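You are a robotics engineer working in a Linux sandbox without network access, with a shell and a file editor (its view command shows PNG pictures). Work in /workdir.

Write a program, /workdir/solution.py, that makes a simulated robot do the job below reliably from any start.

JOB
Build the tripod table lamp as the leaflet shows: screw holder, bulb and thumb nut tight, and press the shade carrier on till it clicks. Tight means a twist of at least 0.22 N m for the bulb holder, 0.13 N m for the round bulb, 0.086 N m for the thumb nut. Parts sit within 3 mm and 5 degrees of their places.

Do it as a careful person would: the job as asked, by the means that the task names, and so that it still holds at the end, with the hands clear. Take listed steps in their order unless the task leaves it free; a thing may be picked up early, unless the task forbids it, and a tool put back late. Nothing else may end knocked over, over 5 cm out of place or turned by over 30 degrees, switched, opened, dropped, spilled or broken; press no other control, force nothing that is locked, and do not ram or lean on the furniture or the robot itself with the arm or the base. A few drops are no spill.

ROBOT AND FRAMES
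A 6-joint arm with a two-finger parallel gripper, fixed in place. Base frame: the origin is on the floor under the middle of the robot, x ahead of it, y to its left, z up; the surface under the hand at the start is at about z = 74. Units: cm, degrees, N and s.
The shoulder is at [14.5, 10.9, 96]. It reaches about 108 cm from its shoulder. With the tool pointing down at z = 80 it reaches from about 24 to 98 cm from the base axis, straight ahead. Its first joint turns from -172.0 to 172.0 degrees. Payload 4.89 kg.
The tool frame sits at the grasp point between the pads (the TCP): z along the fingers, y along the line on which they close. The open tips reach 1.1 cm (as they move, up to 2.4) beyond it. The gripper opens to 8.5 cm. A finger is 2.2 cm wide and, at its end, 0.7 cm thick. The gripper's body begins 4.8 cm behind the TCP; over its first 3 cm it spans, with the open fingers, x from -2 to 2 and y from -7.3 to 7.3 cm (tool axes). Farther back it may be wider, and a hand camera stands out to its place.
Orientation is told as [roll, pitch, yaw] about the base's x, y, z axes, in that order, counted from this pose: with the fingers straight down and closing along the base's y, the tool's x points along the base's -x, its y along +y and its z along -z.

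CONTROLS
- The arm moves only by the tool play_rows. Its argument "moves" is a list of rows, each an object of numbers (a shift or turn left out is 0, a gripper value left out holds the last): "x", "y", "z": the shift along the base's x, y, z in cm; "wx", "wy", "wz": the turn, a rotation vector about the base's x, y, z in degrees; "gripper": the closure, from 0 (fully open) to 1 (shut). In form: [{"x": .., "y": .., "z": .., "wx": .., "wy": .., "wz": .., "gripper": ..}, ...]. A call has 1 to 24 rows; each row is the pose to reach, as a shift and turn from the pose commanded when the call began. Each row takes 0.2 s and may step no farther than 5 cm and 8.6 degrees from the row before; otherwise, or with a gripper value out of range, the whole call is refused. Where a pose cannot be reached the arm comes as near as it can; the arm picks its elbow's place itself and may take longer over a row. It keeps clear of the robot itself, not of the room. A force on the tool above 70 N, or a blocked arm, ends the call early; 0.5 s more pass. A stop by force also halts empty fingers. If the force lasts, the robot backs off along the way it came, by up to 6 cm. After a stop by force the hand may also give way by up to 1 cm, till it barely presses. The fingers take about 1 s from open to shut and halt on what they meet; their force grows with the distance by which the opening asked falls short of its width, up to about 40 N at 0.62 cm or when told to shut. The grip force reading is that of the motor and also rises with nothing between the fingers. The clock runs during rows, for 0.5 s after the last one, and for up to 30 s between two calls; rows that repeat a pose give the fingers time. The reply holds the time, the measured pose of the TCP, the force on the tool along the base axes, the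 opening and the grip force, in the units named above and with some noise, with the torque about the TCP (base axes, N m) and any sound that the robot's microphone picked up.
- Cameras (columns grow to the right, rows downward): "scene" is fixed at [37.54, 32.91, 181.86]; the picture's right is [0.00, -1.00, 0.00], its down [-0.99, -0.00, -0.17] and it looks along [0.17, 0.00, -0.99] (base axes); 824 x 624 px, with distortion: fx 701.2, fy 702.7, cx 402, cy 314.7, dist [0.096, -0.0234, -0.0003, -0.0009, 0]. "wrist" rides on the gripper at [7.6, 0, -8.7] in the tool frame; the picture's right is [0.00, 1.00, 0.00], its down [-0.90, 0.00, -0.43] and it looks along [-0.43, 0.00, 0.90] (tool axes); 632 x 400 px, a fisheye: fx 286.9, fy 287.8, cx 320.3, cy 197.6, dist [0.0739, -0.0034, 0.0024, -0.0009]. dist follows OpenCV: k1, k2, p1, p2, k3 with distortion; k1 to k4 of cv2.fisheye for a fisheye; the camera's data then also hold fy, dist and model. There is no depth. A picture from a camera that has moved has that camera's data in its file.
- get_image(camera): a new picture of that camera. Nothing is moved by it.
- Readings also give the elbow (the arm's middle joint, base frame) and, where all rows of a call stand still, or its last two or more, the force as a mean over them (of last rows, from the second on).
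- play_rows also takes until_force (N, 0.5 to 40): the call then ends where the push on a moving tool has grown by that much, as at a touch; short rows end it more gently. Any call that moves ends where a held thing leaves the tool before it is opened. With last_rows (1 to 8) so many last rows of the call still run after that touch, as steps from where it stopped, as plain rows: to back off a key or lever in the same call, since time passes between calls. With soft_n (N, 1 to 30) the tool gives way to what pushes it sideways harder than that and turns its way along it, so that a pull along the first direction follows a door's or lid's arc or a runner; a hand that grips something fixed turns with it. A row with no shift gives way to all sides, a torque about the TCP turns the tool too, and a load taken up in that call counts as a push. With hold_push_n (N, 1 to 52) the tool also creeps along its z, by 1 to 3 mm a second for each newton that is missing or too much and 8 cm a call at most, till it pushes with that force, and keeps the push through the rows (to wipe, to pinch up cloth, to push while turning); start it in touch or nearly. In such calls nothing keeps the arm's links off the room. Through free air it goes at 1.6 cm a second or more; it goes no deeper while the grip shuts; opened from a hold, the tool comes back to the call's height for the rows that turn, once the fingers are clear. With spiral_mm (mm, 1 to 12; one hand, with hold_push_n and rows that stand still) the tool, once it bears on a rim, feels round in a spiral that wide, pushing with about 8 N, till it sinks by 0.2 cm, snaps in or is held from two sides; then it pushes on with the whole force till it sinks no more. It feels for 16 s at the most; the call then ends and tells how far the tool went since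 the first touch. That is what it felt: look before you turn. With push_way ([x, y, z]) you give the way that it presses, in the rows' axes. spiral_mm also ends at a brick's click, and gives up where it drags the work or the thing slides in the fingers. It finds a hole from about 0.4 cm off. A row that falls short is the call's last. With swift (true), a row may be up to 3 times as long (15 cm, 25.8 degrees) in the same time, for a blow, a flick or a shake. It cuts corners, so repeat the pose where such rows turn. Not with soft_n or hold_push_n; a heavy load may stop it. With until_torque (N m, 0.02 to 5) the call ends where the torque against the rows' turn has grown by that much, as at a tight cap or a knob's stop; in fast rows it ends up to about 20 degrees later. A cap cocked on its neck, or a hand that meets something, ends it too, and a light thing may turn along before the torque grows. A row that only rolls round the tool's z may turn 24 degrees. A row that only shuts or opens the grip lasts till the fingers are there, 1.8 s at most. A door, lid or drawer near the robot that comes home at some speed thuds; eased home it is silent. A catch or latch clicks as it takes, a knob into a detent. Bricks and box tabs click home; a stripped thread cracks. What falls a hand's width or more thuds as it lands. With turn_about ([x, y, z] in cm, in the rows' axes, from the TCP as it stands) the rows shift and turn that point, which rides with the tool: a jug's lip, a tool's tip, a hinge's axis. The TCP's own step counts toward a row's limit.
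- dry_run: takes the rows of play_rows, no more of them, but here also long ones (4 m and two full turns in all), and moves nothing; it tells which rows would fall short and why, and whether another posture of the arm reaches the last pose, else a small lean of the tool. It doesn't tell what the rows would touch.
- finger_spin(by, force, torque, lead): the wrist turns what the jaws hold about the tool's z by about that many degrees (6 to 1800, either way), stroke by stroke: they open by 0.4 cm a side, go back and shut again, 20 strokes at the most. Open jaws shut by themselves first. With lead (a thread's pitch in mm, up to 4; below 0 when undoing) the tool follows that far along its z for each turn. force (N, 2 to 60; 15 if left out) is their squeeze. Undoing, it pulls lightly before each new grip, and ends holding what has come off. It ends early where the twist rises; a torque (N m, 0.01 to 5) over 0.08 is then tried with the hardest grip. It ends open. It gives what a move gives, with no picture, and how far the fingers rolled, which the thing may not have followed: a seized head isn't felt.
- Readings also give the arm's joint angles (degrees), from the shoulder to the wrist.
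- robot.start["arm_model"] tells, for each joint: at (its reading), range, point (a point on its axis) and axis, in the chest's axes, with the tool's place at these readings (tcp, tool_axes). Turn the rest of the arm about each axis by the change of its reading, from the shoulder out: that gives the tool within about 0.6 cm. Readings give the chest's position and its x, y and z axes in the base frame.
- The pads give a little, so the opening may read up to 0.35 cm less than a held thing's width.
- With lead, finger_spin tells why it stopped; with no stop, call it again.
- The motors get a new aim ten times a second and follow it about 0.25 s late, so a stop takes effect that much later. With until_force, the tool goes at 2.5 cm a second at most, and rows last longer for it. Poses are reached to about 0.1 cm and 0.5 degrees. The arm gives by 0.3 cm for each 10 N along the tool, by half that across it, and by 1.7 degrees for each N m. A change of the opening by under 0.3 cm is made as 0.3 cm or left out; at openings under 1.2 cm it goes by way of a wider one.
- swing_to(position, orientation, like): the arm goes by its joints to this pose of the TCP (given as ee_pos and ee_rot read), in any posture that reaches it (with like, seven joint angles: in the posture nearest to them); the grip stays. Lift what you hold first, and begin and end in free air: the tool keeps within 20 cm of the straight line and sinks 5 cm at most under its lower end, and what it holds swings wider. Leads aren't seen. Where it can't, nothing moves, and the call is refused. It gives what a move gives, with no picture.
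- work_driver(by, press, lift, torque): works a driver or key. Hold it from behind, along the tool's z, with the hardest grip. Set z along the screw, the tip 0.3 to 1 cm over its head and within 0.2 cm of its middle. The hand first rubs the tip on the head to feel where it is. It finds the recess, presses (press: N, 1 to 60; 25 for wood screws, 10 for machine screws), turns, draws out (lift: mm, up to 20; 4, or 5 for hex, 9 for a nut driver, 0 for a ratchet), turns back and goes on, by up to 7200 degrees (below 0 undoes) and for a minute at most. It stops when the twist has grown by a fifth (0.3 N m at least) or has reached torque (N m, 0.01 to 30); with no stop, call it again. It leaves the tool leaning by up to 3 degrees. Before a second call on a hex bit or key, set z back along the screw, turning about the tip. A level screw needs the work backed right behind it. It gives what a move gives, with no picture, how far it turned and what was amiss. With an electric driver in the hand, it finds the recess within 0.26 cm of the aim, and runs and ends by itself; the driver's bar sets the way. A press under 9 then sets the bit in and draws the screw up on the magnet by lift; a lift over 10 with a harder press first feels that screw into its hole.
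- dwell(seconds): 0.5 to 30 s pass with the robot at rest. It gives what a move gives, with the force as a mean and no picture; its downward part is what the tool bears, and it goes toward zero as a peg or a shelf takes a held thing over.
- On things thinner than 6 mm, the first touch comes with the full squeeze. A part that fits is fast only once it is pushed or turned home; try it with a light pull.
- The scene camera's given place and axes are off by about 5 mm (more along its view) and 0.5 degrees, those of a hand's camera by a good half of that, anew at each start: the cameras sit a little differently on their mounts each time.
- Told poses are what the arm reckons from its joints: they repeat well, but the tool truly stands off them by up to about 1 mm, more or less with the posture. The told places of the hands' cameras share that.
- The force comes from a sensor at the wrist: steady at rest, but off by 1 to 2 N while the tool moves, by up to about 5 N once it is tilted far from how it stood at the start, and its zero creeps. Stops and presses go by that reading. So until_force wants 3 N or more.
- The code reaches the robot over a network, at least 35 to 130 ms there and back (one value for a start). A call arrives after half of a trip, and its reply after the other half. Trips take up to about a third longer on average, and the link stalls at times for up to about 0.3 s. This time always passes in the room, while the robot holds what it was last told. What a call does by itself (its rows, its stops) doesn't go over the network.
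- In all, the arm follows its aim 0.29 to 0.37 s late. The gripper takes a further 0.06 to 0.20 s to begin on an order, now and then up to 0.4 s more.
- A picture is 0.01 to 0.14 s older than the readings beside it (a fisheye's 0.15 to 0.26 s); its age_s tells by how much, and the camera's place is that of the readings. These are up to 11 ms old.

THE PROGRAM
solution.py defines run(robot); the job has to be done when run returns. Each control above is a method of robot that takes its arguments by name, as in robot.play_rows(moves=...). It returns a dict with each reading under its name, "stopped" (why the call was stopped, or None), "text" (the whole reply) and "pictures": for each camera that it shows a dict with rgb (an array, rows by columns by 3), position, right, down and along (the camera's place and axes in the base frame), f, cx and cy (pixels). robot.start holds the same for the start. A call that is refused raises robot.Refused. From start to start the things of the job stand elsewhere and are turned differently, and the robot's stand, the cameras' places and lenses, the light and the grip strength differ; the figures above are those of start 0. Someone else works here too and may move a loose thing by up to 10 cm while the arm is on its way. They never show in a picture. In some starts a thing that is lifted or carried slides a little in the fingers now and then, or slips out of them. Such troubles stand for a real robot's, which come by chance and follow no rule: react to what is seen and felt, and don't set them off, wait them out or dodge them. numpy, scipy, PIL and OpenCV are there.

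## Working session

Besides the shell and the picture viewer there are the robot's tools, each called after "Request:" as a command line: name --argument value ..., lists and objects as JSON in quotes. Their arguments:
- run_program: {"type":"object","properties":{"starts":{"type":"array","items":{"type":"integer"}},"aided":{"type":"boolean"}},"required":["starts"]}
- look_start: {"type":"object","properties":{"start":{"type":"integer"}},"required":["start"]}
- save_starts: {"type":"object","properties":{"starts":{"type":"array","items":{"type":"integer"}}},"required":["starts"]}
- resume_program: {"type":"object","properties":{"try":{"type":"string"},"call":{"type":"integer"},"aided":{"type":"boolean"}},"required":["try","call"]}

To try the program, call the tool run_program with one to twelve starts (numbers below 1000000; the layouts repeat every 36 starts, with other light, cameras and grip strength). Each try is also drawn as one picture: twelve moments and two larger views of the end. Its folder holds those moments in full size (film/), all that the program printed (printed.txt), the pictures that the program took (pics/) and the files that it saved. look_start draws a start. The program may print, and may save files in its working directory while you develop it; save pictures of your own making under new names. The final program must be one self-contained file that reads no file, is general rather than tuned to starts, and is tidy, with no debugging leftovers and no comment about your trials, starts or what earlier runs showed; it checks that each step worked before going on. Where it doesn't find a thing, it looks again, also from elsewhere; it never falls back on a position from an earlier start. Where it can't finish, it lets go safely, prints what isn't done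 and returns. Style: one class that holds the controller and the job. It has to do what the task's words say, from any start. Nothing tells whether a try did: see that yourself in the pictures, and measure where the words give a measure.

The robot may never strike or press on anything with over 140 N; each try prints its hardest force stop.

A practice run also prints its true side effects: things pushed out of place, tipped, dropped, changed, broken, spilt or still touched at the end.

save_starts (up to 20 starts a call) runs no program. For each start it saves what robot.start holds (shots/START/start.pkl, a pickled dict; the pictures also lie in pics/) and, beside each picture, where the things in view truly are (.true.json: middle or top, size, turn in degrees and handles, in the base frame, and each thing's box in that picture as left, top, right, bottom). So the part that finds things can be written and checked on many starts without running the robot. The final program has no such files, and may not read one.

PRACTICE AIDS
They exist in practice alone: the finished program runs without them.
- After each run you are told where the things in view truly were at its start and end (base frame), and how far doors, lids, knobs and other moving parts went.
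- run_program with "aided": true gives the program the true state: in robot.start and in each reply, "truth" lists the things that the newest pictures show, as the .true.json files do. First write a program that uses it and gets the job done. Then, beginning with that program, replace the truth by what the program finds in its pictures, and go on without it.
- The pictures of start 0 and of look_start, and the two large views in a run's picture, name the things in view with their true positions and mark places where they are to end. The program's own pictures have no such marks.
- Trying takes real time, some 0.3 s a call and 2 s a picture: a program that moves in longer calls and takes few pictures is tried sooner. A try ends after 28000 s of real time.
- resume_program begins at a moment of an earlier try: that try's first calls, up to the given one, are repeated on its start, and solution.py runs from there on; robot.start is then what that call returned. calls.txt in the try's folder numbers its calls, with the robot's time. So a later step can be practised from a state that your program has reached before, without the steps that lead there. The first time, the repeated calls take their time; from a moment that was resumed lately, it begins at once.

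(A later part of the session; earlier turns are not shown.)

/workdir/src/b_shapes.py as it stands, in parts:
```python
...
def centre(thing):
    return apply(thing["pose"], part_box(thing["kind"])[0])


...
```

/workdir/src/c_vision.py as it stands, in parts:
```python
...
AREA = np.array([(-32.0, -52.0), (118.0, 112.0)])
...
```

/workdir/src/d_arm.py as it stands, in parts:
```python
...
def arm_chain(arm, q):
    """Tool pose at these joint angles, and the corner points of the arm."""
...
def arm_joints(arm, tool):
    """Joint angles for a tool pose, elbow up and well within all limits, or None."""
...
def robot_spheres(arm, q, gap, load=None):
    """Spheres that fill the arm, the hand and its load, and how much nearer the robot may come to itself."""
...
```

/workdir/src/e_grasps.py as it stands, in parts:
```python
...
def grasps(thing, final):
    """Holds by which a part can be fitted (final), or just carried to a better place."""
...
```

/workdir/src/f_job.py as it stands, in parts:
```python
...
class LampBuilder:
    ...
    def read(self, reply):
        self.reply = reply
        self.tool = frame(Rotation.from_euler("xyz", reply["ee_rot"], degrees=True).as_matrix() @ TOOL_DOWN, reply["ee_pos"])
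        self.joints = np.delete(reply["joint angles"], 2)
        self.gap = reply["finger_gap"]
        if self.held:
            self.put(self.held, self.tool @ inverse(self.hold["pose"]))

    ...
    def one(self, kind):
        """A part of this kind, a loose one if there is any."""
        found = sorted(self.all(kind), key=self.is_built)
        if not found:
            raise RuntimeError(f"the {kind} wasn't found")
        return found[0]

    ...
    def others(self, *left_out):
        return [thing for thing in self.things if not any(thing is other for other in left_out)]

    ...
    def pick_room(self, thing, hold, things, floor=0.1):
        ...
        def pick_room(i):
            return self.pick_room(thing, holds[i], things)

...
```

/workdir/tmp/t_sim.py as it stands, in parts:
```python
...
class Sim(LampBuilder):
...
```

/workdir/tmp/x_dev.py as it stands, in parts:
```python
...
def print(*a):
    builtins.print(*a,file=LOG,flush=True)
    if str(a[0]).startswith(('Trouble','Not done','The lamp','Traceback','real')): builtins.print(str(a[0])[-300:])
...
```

```bash
cd /workdir && V=1 P=1 python3 tmp/t_sim.py 24 2>&1 | grep -v "^  File\|^    \|Traceback"
```

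```text
RuntimeError: the bulb can't be reached
  pick leg [72.2 54.3 74.7] tilt 34 room 1.20 [ 24.3  57.3  74.8 157.6  66.6 140.2]
  pick foot [49.  76.5 82.1] tilt 0 room 0.35 [51.9 62.  29.  91.  90.  22.4]
  pick leg [68.7 61.6 74.7] tilt 34 room 0.84 [ 30.5  59.6  70.4 157.6  69.3 145.9]
  pick foot [49.  76.5 82.1] tilt 0 room 0.35 [ 51.9  62.   29.   91.   90.  -57.6]
  pick leg [60.3 65.7 74.7] tilt 30 room 3.00 [ 36.5  57.4  72.1 152.2  69.8 140.5]
Not done: placing the foot, hub, holder, bulb, carrier, shade, nut.
24 FAIL 3 5s 556 rows foot 0/40; foot 33/-100^; relay bulb 0 t72X; ** the bulb can't be reached
```

View /workdir/tmp/m.png

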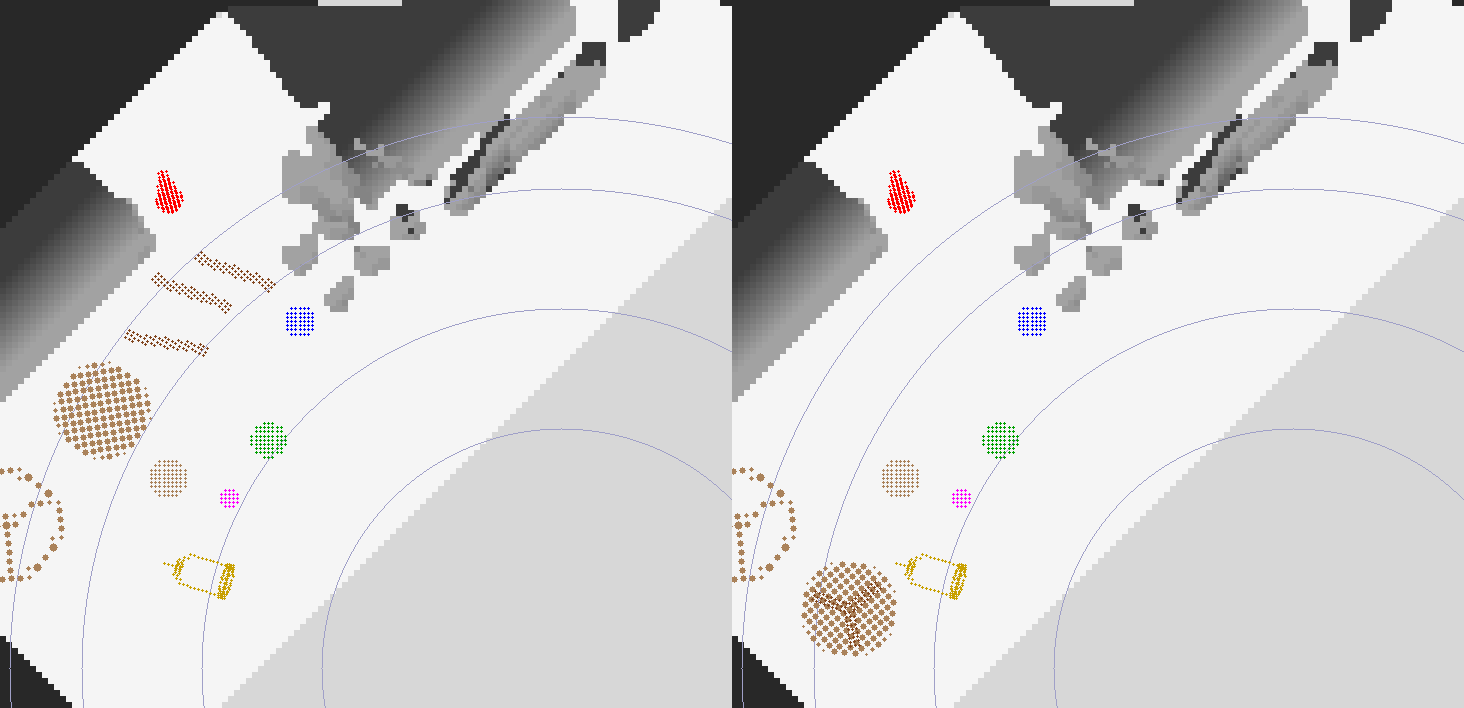

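```bash
cd /workdir && cat > tmp/t1.py <<'E'
exec(open('tmp/t_sim.py').read().split("if __name__")[0])
s=Sim(24); t=s.one('bulb'); o=[u for u in s.others(t) if u['kind'] not in('leg','foot')]; print(centre(t))
for final in (1,0):
  for h in grasps(t,final):
    tool=t['pose']@h['pose']; q=arm_joints(s.arm,tool)
    if q is None: continue
    r=s.pick_room(t,h,o); sp,lee=robot_spheres(s.arm,q,h['opening']); d=ndimage.map_coordinates(s.field,(sp[:,:3]-[*AREA[0],74]).T,order=1,mode='nearest')-sp[:,3]
    if d.min()>-1.5: print(final,q,'%.2f'%r,'field %.2f'%d.min(),sp[d.argmin()],'low %.2f'%((sp[:,2]-sp[:,3]).min()-74),arm_chain(s.arm,q)[1][1])
E
python3 tmp/t1.py; cat tmp/lay.py | head -30
```

```text
[85.5 65.6 75.5]
1 [ 32.6  81.6  21.1 130.6  91.4   2.6] -1.02 field -1.02 [78.3 68.3 81.   0.6] low 0.65 [73.6 43.3 93.6]
1 [ 32.8  77.4  35.9 151.2  91.9   2.4] -1.15 field -1.15 [77.9 68.  79.8  0.6] low 0.67 [71.2 41.9 89.8]
0 [  28.4   80.    23.5  129.    74.9 -159. ] -0.11 field -0.11 [77.7 35.5 94.3  7. ] low 0.21 [76.3 38.1 94.3]
0 [ 28.4  80.   23.5 129.   74.9  21. ] -0.11 field -0.11 [77.7 35.5 94.3  7. ] low 0.21 [76.3 38.1 94.3]
0 [  30.4   78.4   27.5  134.4   82.6 -143.5] 0.11 field 0.11 [75.9 37.6 93.8  7. ] low 0.21 [74.4 40.1 93.8]
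0 [ 30.4  78.4  27.5 134.4  82.6  36.5] 0.11 field 0.11 [75.9 37.6 93.8  7. ] low 0.21 [74.4 40.1 93.8]
0 [  34.8   83.7   17.4  129.6   99.9 -162.5] -1.44 field -1.44 [79.1 69.7 80.9  0.6] low 0.64 [72.3 46.  93.1]
0 [ 34.8  83.7  17.4 129.6  99.9  17.5] -1.44 field -1.44 [79.1 69.7 80.9  0.6] low 0.64 [72.3 46.  93.1]
0 [  32.    78.    30.6  140.6   88.6 -159.2] -0.12 field -0.12 [79.9 68.6 81.   0.6] low 0.33 [72.8 41.7 92.4]
0 [ 32.   78.   30.6 140.6  88.6  20.8] -0.12 field -0.12 [79.9 68.6 81.   0.6] low 0.33 [72.8 41.7 92.4]
0 [ 32.7  80.2  25.1 135.3  91.5   2.5] -1.13 field -1.13 [78.1 68.2 80.9  0.6] low 0.64 [73.1 43.  92.9]
0 [ 29.7  77.8  30.5 138.9  79.6   6. ] -1.47 field -1.47 [75.9 36.4 92.6  7. ] low 0.33 [74.4 39.  92.6]
0 [  34.3   80.2   25.8  137.2   97.8 -144.4] -0.87 field -0.87 [79.9 69.7 82.8  0.6] low 0.33 [71.8 44.8 92.5]
0 [ 34.3  80.2  25.8 137.2  97.8  35.6] -0.87 field -0.87 [79.9 69.7 82.8  0.6] low 0.33 [71.8 44.8 92.5]
0 [  32.2   76.3   36.7  149.5   89.7 -141.5] -0.79 field -0.79 [73.  38.8 90.8  7. ] low 0.09 [71.5 41.3 90.8]
0 [ 32.2  76.3  36.7 149.5  89.7  38.5] -0.79 field -0.79 [73.  38.8 90.8  7. ] low 0.09 [71.5 41.3 90.8]
0 [  33.    76.5   39.6  157.5   92.9 -158.4] -1.49 field -1.49 [70.2 41.7 88.7  7. ] low 0.34 [70.2 41.7 88.7]
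0 [ 33.   76.5  39.6 157.5  92.9  21.6] -1.49 field -1.49 [70.2 41.7 88.7  7. ] low 0.34 [70.2 41.7 88.7]
0 [ 32.8  77.1  37.7 154.8  92.    2.3] -1.29 field -1.29 [70.7 41.7 89.   7. ] low 0.68 [70.7 41.7 89. ]
import pickle, json, numpy as np, cv2
def things(i):
    T={}
    for c in ('scene','wrist'):
        for t in json.load(open(f'/workdir/shots/{i}/pics/000_{c}.true.json'))['things']:
            T[(t['name'],tuple(t['centre']))]=t
    return list(T.values())
if __name__=='__main__':
  W=[]
  for i in range(36):
    T=things(i)
    im=np.full((300,330,3),255,np.uint8)
    P=lambda p:(int(250-p[1]*2.2),int(260-p[0]*2.2))
    cv2.circle(im,P((0,0)),20,(0,0,0),1)
    for r in (50,98): cv2.circle(im,P((0,0)),int(r*2.2),(220,220,220),1)
    col={'lamp foot':(0,120,200),'thumb nut':(0,200,200),'lamp leg':(0,80,160),'bulb stand':(255,0,0),'bulb holder':(90,90,90),'block letter':(190,190,190),'drum shade':(100,150,100),'shade carrier':(0,180,0),'round bulb':(255,0,255),'lamp hub':(0,0,255)}
    for t in T:
        c=np.array(t['centre']);a=np.radians(t['yaw'])
        if t['name']=='lamp leg':
            d=np.array([-np.sin(a),np.cos(a),0])*6.6; cv2.line(im,P(c-d),P(c+d),col[t['name']],3)
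        else: cv2.circle(im,P(c),int(max(t['size'][0],12 if 'carrier' in t['name'] else 0)*1.1),col[t['name']],2)
    cv2.putText(im,str(i),(5,25),0,0.8,(0,0,255),2); W.append(im)
  cv2.imwrite('tmp/m.png',np.vstack([np.hstack(W[k:k+6]) for k in range(0,36,6)]))
  R={}
  for i in range(36):
    for t in things(i):
        c=t['centre'];R.setdefault(t['name'],[]).append((np.hypot(c[0],c[1]),np.degrees(np.arctan2(c[1],c[0])),*t['size'],t['tilt'],t['foot_top_z'][0]))
  for k,v in R.items(): v=np.array(v);print(k,len(v),v.min(0).round(1),v.max(0).round(1))
```

```bash
cd /workdir && ls && wc -l src/*.py && cat mk.sh && cat tmp/t1.py
```

```text
__pycache__
build.py
mk.sh
pics
runs
shots
solution.py
src
start0
tmp
   102 src/a_base.py
   268 src/b_shapes.py
   448 src/c_vision.py
   161 src/d_arm.py
   178 src/e_grasps.py
   960 src/f_job.py
  2117 total
#!/bin/bash
# ./mk.sh [dev [extra files]] : builds solution.py
cd /workdir; S="src/a_base.py src/b_shapes.py src/c_vision.py src/d_arm.py src/e_grasps.py src/f_job.py"
if [ "$1" = dev ]; then shift; cat $S tmp/x_dev.py "$@" > solution.py; else cat $S > solution.py; fi
python3 -m py_compile solution.py && wc -l solution.py
exec(open('tmp/t_sim.py').read().split("if __name__")[0])
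s=Sim(24); t=s.one('bulb'); o=[u for u in s.others(t) if u['kind'] not in('leg','foot')]; print(centre(t))
for final in (1,0):
  for h in grasps(t,final):
    tool=t['pose']@h['pose']; q=arm_joints(s.arm,tool)
    if q is None: continue
    r=s.pick_room(t,h,o); sp,lee=robot_spheres(s.arm,q,h['opening']); d=ndimage.map_coordinates(s.field,(sp[:,:3]-[*AREA[0],74]).T,order=1,mode='nearest')-sp[:,3]
    if d.min()>-1.5: print(final,q,'%.2f'%r,'field %.2f'%d.min(),sp[d.argmin()],'low %.2f'%((sp[:,2]-sp[:,3]).min()-74),arm_chain(s.arm,q)[1][1])
```

```bash
cd /workdir && cat src/a_base.py src/b_shapes.py
```

```text
import functools
import itertools
from types import SimpleNamespace

import cv2
import numpy as np
from scipy import ndimage
from scipy.sparse import csgraph
from scipy.spatial import KDTree
from scipy.spatial.distance import cdist
from scipy.spatial.transform import Rotation

X, Y, Z = np.eye(3)
TOOL_DOWN = np.diag([-1.0, 1.0, -1.0])


def remembered(function):
    """Keeps a function's results for arguments that are numbers or arrays."""
    results = {}

    def wrapper(*arguments):
        key = tuple((np.round(argument, 3) + 0.0).tobytes() for argument in arguments)
        if key not in results:
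            results[key] = function(*arguments)
        return results[key]
    return wrapper


# ---------------------------------------------------------------- geometry

def unit(v):
    v = np.asarray(v, float)
    return v / np.maximum(np.linalg.norm(v, axis=-1, keepdims=True), 1e-12)


def turn(axis, degrees):
    """Rotation matrix about an axis."""
    return cv2.Rodrigues(unit(axis) * np.radians(degrees))[0]


def frame(rot=np.eye(3), pos=(0, 0, 0)):
    """4 x 4 pose from a rotation matrix and a position."""
    pose = np.eye(4)
    pose[:3, :3], pose[:3, 3] = rot, pos
    return pose


def inverse(pose):
    return np.linalg.inv(pose)


def apply(pose, points):
    return np.asarray(points, float) @ pose[:3, :3].T + pose[:3, 3]


def shifted(pose, by):
    return frame(pose[:3, :3], pose[:3, 3] + by)


def twist(six):
    """Pose from a shift in cm and a rotation vector in degrees."""
    return frame(cv2.Rodrigues(np.radians(np.asarray(six[3:], float)))[0], six[:3])


def difference(start, end):
    """Shift and rotation vector, along the base axes, that lead from one pose to another."""
    rot = Rotation.from_matrix(end[:3, :3] @ start[:3, :3].T)
    return np.r_[end[:3, 3] - start[:3, 3], rot.as_rotvec(degrees=True)]


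def alike(a, b, distance, degrees):
    way = difference(a, b)
    return np.linalg.norm(way[:3]) < distance and np.linalg.norm(way[3:]) < degrees


def moved(pose, six):
    return frame(twist(six)[:3, :3] @ pose[:3, :3], pose[:3, 3] + six[:3])


def heading(degrees):
    return np.array([np.cos(np.radians(degrees)), np.sin(np.radians(degrees)), 0.0])


def bearing(v):
    return np.degrees(np.arctan2(v[1], v[0]))


def angle(a, b):
    return np.degrees(np.arccos(np.clip(unit(a) @ unit(b), -1, 1)))


def wrap(degrees, period=360.0):
    return (degrees + period / 2) % period - period / 2


def spaced(a, b, step):
    """Evenly spaced points on a segment, its ends left out."""
    a, b = np.asarray(a, float), np.asarray(b, float)
    n = max(1, int(round(np.linalg.norm(b - a) / step)))
    return a + np.outer((np.arange(n) + 0.5) / n, b - a)


# ---------------------------------------------------------------- the parts
# A shape is a list of pieces (kind, surface, data). Round parts stand on their origin, z up.
# A surface weighs the two picture channels, lightness and warmth, in which its outline shows.

WOOD, BRASS, WHITE, BLUE = (0.2, 0.8), (0.3, 0.8), (1.3, 0.4), (0.4, 0.8)
CLOTH, HOLE, STEEL = (1.0, 1.6), (1.0, 0.0), None

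SOCKET_RADIUS, SOCKET_FLOOR, FOOT_TOP, ROD_TOP = 5.4, 1.0, 2.4, 16.2
LEG_HALF, LEG_OFFSET, LEG_KINK, LEG_WIDTH, LEG_THICK = 6.6, 1.98, 4.91, 0.65, 0.7
GLOBE_HEIGHT, GLOBE_RADIUS, STAND_FLOOR = 4.75, 1.95, 0.4
SADDLE_TOP, STUD_TOP, BOSS_BOTTOM, BOSS_TOP = 9.71, 11.95, 9.14, 10.58


def lathe(surface, *outline):
    """A round piece; its outline (radius, height) runs anticlockwise."""
    return "lathe", surface, np.array(outline, float)


def tube(surface, inner, outer, low, high):
    return lathe(surface, (inner, low), (outer, low), (outer, high), (inner, high))


def disc(surface, radius, height, low_bevel, high_bevel):
    return lathe(surface, (0, 0), (radius - low_bevel, 0), (radius, low_bevel), (radius, height - high_bevel),
                 (radius - high_bevel, height), (0, height))


def wire(surface, a, b, radius):
    return "wire", surface, np.array([[*a, radius], [*b, radius]], float)


def round_hole(radius, height):
    return "mark", HOLE, np.array([heading(a) * radius + Z * height for a in range(0, 360, 20)])


def socket_hole(degrees):
    corners = [(SOCKET_RADIUS + 0.66 * i, 0.76 * j, FOOT_TOP) for i, j in ((1, 1), (-1, 1), (-1, -1), (1, -1))]
    return "mark", HOLE, np.array(corners) @ turn(Z, degrees).T


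def leg_piece():
    half = np.array([(LEG_OFFSET - LEG_WIDTH, -LEG_KINK), (LEG_OFFSET - LEG_WIDTH, -LEG_HALF),
                     (LEG_OFFSET + LEG_WIDTH, -LEG_HALF), (LEG_OFFSET + LEG_WIDTH, -LEG_KINK)])
    return "prism", WOOD, np.vstack([half, -half])


def globe_outline():
    arc = np.radians(np.arange(-25, 90, 11.5))
    return [*zip(GLOBE_RADIUS * np.cos(arc), GLOBE_HEIGHT + GLOBE_RADIUS * np.sin(arc)),
            (0, GLOBE_HEIGHT + GLOBE_RADIUS)]


SHAPES = {
    "foot": [disc(WOOD, 7.51, FOOT_TOP, 0.13, 0.2), tube(STEEL, 0, 0.68, FOOT_TOP, 14.2), tube(STEEL, 0, 0.49, 14.2, ROD_TOP),
             socket_hole(0), socket_hole(120), socket_hole(240)],
    "leg": [leg_piece()],
    "hub": [disc(WOOD, 2.85, 2.0, 0.1, 0.19), round_hole(0.51, 2.0)],
    "holder": [lathe(WHITE, (0, 0), (2.77, 0), (2.8, 0.4), (2.22, 0.4), (2.22, 2.88), (2.13, 2.88), (2.13, 3.58), (0, 3.58)),
               round_hole(0.75, 3.5), round_hole(0.45, 0)],
    "stand": [tube(BLUE, 0, 2.4, 0, 2.0), round_hole(0.8, 2.0)],
    "bulb": [lathe(WHITE, (0, 1.48), (1.05, 1.48), (1.21, 2.7), (1.51, 3.46), *globe_outline()), tube(STEEL, 0, 0.55, 0, 1.48)],
    "carrier": [tube(BRASS, 2.33, 2.68, 0, 1.17), tube(BRASS, 0, 1.07, 8.95, SADDLE_TOP),
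                tube(BRASS, 0, 0.26, SADDLE_TOP, STUD_TOP),
                *(wire(BRASS, (2.64 * s, 0, 1.17), (2.64 * s, 0, 7.9), 0.19) for s in (1, -1)),
                *(wire(BRASS, (2.64 * s, 0, 7.9), (s, 0, 9.27), 0.19) for s in (1, -1))],
    "shade": [tube(BRASS, 0, 1.18, BOSS_BOTTOM, BOSS_TOP), round_hole(0.31, BOSS_TOP), tube(CLOTH, 8.54, 8.85, 0, 10.03),
              *(wire(BRASS, heading(a) * 1.3 + Z * 9.5, heading(a) * 8.3 + Z * 9.5, 0.17) for a in (0, 120, 240))],
    "nut": [lathe(BRASS, (0, 0), (0.9, 0), (0.92, 0.25), (1.3, 0.42), (1.3, 1.73), (1.13, 1.97), (0.53, 2.3), (0, 2.4)),
            round_hole(0.29, 0)],
}

# How a part can rest on the table: its pose there, and the turn after which it looks the same.
UPRIGHT = frame()
RESTS = {
    "foot": [(UPRIGHT, 0)],
    "leg": [(frame(turn(X, 90 * s), Z * 0.73), 180) for s in (1, -1)],
    "hub": [(UPRIGHT, 0)],
    "holder": [(UPRIGHT, 0)],
    "stand": [(UPRIGHT, 0)],
    "bulb": [(frame(turn(Y, 73.5), Z * 0.53), 360)],
    "carrier": [*((frame(turn(Y, 101) @ turn(Z, 90 + roll), Z * 2.9), 360) for roll in (14, -14)),
                (frame(turn(Y, 90), Z * 2.75), 360), (UPRIGHT, 180)],
    "shade": [(UPRIGHT, 120)],
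    "nut": [(UPRIGHT, 0)],
}

# How else it may lie after a fall: on its side, then on its head.
UPSETS = {
    "leg": [(frame(turn(Y, -71), Z * 0.89), 360)],
    "hub": [(frame(turn(Y, 90), Z * 2.85), 360), (frame(turn(Y, 180), Z * 2.0), 0)],
    "holder": [(frame(turn(Y, 102), Z * 2.82), 360), (frame(turn(Y, 180), Z * 3.58), 0)],
    "shade": [(frame(turn(Y, 90), Z * 8.85), 360)],
    "nut": [(frame(turn(Y, 90), Z * 1.3), 360), (frame(turn(Y, 141), Z * 2.23), 360), (frame(turn(Y, 180), Z * 2.4), 0)],
}


def polygon_distance(corners, points):
    """Signed distance of points in a plane from a polygon."""
    edge = np.roll(corners, -1, 0) - corners
    u, v = points[:, :1] - corners[:, 0], points[:, 1:] - corners[:, 1]
    t = np.clip((u * edge[:, 0] + v * edge[:, 1]) / (edge ** 2).sum(1), 0, 1)
    nearest = np.sqrt(((u - t * edge[:, 0]) ** 2 + (v - t * edge[:, 1]) ** 2).min(1))
    crossed = ((v >= 0) != (v >= edge[:, 1])) & ((u * edge[:, 1] < v * edge[:, 0]) == (edge[:, 1] > 0))
    return np.where(crossed.sum(1) % 2, -nearest, nearest)


def shape_distance(shape, points):
    """Signed distance of points, given in the shape's own frame."""
    nearest = np.full(len(points), np.inf)
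    for kind, _, data in shape:
        if kind == "lathe":
            d = polygon_distance(data, np.c_[np.hypot(points[:, 0], points[:, 1]), points[:, 2]])
        elif kind == "prism":
            a, b = polygon_distance(data, points[:, ::2]), abs(points[:, 1]) - LEG_THICK
            d = np.hypot(np.maximum(a, 0), np.maximum(b, 0)) + np.minimum(np.maximum(a, b), 0)
        elif kind == "wire":
            p, run = points - data[0, :3], data[1, :3] - data[0, :3]
            d = np.linalg.norm(p - np.outer(np.clip(p @ run / (run @ run), 0, 1), run), axis=1) - data[0, 3]
        else:
            continue
        nearest = np.minimum(nearest, d)
    return nearest


@functools.lru_cache(maxsize=None)
def part_box(kind):
    """Middle and half size of the box round a part."""
    corners = []
    for piece, _, data in SHAPES[kind]:
        for side in (1, -1):
            if piece == "lathe":
                corners += [(side * r, side * r, z) for r, z in data]
            elif piece == "prism":
                corners += [(x, side * LEG_THICK, z) for x, z in data]
            elif piece == "wire":
                corners += [end[:3] + side * end[3] for end in data]
    low, high = np.min(corners, 0), np.max(corners, 0)
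    return (high + low) / 2, (high - low) / 2 + 0.15


@functools.lru_cache(maxsize=None)
def part_spheres(kind):
    """Spheres that cover a part, in its own frame."""
    middle, half = part_box(kind)
    step = max(0.7, np.median(half) / 6)
    axes = [m + step * np.arange(-(h // step) - 1, h // step + 1.5) for m, h in zip(middle, half)]
    cells = np.stack(np.meshgrid(*axes), -1).reshape(-1, 3)
    outside = np.maximum(shape_distance(SHAPES[kind], cells), 0)
    return np.c_[cells, 0.65 * step - 0.7 * outside][outside < 0.45 * step]


def part(kind, pose):
    return dict(kind=kind, pose=pose)


def lies(thing):
    return thing["pose"][2, 2] < 0.9


def upset(thing):
    """Whether a round part has to be turned over before it can be fitted."""
    return thing["kind"] in ("hub", "holder", "shade", "nut") and thing["pose"][2, 2] < 0.7


def next_rests(thing):
    """The rests of an upset part that are a quarter turn nearer to upright."""
    return UPSETS[thing["kind"]][:1] if thing["pose"][2, 2] < -0.7 else RESTS[thing["kind"]]


def twins(kind):
    """Turns after which a part rests as before."""
    axis, step = {"leg": (Y, 180), "carrier": (Z, 180)}.get(kind, (Z, 20))
    return [frame(turn(axis, degrees)) for degrees in range(0, 360, step)]


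def resting(kind, rest, yaw, spot):
    """A part in one of its rests, turned by `yaw`, with its middle over a spot on the table."""
    return part(kind, frame(turn(Z, yaw), spot) @ shifted(rest, -centre(part(kind, rest)) * [1, 1, 0]))


def settled(thing, rests, level):
    """A part as it lies when tipped, the shortest way, into one of these rests."""
    kind, pose = thing["kind"], thing["pose"]
    rest = max((rest @ twin for rest, _ in rests for twin in twins(kind)), key=lambda rest: rest[2, :3] @ pose[2, :3])
    spin = pose[:3, :3] @ rest[:3, :3].T
    return resting(kind, rest, bearing([spin[0, 0] + spin[1, 1], spin[1, 0] - spin[0, 1]]), [*centre(thing)[:2], level])


def centre(thing):
    return apply(thing["pose"], part_box(thing["kind"])[0])


def tip(thing):
    """The middle of an upright part's lower end."""
    end = np.sign(thing["pose"][2, 2]) * np.array([LEG_OFFSET, 0, -LEG_HALF])
    return apply(thing["pose"], end * (thing["kind"] == "leg"))


def placed_spheres(thing):
    spheres = part_spheres(thing["kind"])
    return np.c_[apply(thing["pose"], spheres[:, :3]), spheres[:, 3]]


def part_distance(thing, points, within):
    """Distance of points from a part; beyond `within` it is only a lower bound."""
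    middle, half = part_box(thing["kind"])
    local = apply(inverse(thing["pose"]), points)
    d = np.linalg.norm(np.maximum(abs(local - middle) - half, 0), axis=1)
    near = d <= within
    if near.any():
        d[near] = shape_distance(SHAPES[thing["kind"]], local[near])
    return d


def lathe_contour(outline, eye, step):
    """Points and tangents of a round piece's silhouette."""
    radius, towards = max(np.hypot(*eye[:2]), 1e-6), np.arctan2(eye[1], eye[0])
    edges = unit(np.roll(outline, -1, 0) - outline)
    normals = edges[:, ::-1] * [1, -1]
    for i, (corner, normal, before) in enumerate(zip(outline, normals, np.roll(normals, 1, 0))):
        if normal[0] > 0.05:
            r, z = spaced(corner, outline[(i + 1) % len(outline)], step).T
            cosine = (r - normal[1] * (eye[2] - z) / normal[0]) / radius
            r, z, cosine = (v[abs(cosine) < 0.97] for v in (r, z, cosine))
            for around in (towards + np.arccos(cosine), towards - np.arccos(cosine)):
                out = np.c_[np.cos(around), np.sin(around), 0 * around]
                points = out * r[:, None] + Z * z[:, None]
                yield points, np.cross(out * normal[0] + Z * normal[1], points - eye)
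        if corner[0] > 0.2 and before[0] * normal[1] > before[1] * normal[0]:
            around = np.linspace(0, 2 * np.pi, max(12, int(6.3 * corner[0] / step)), endpoint=False)
            sight = np.c_[radius * np.cos(around - towards) - corner[0], np.full(len(around), eye[2] - corner[1])]
            around = around[(sight @ normal) * (sight @ before) < 0]
            yield (np.c_[corner[0] * np.cos(around), corner[0] * np.sin(around), np.full(len(around), corner[1])],
                   np.c_[-np.sin(around), np.cos(around), 0 * around])


def piece_contour(kind, data, eye, step):
    """Points and tangents of the lines that a piece shows to an eye."""
    if kind == "lathe":
        yield from lathe_contour(data, eye, step)
    elif kind == "wire":
        run = data[1, :3] - data[0, :3]
        points = spaced(data[0, :3], data[1, :3], 1.5 * step)
        for side in (1, -1):
            yield points + side * data[0, 3] * unit(np.cross(run, points - eye)), points * 0 + run
    else:
        corners = data if kind == "mark" else np.insert(data, 1, 0, axis=1)
        for a, b in zip(corners, np.roll(corners, -1, 0)):
            trim = unit(b - a) * min(0.15, 0.2 * np.linalg.norm(b - a))
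            points = spaced(a + trim, b - trim, step)
            if kind == "mark":
                yield points, points * 0 + b - a
                continue
            for side in (1, -1):
                if (side * eye[1] > LEG_THICK) != ((eye - a) @ np.cross(Y, b - a) > 0):
                    yield points + side * LEG_THICK * Y, points * 0 + b - a


def contour(thing, eye):
    """Points, tangents and channel weights of a part's outline, in its own frame."""
    step = max(0.15, np.linalg.norm(eye - centre(thing)) / 130)
    eye = apply(inverse(thing["pose"]), eye)
    rows = np.vstack([np.c_[points, unit(tangents), np.tile(surface, (len(points), 1))]
                      for kind, surface, data in SHAPES[thing["kind"]] if surface
                      for points, tangents in piece_contour(kind, data, eye, step)])
    return rows[:, :3], rows[:, 3:6], rows[:, 6:]
```

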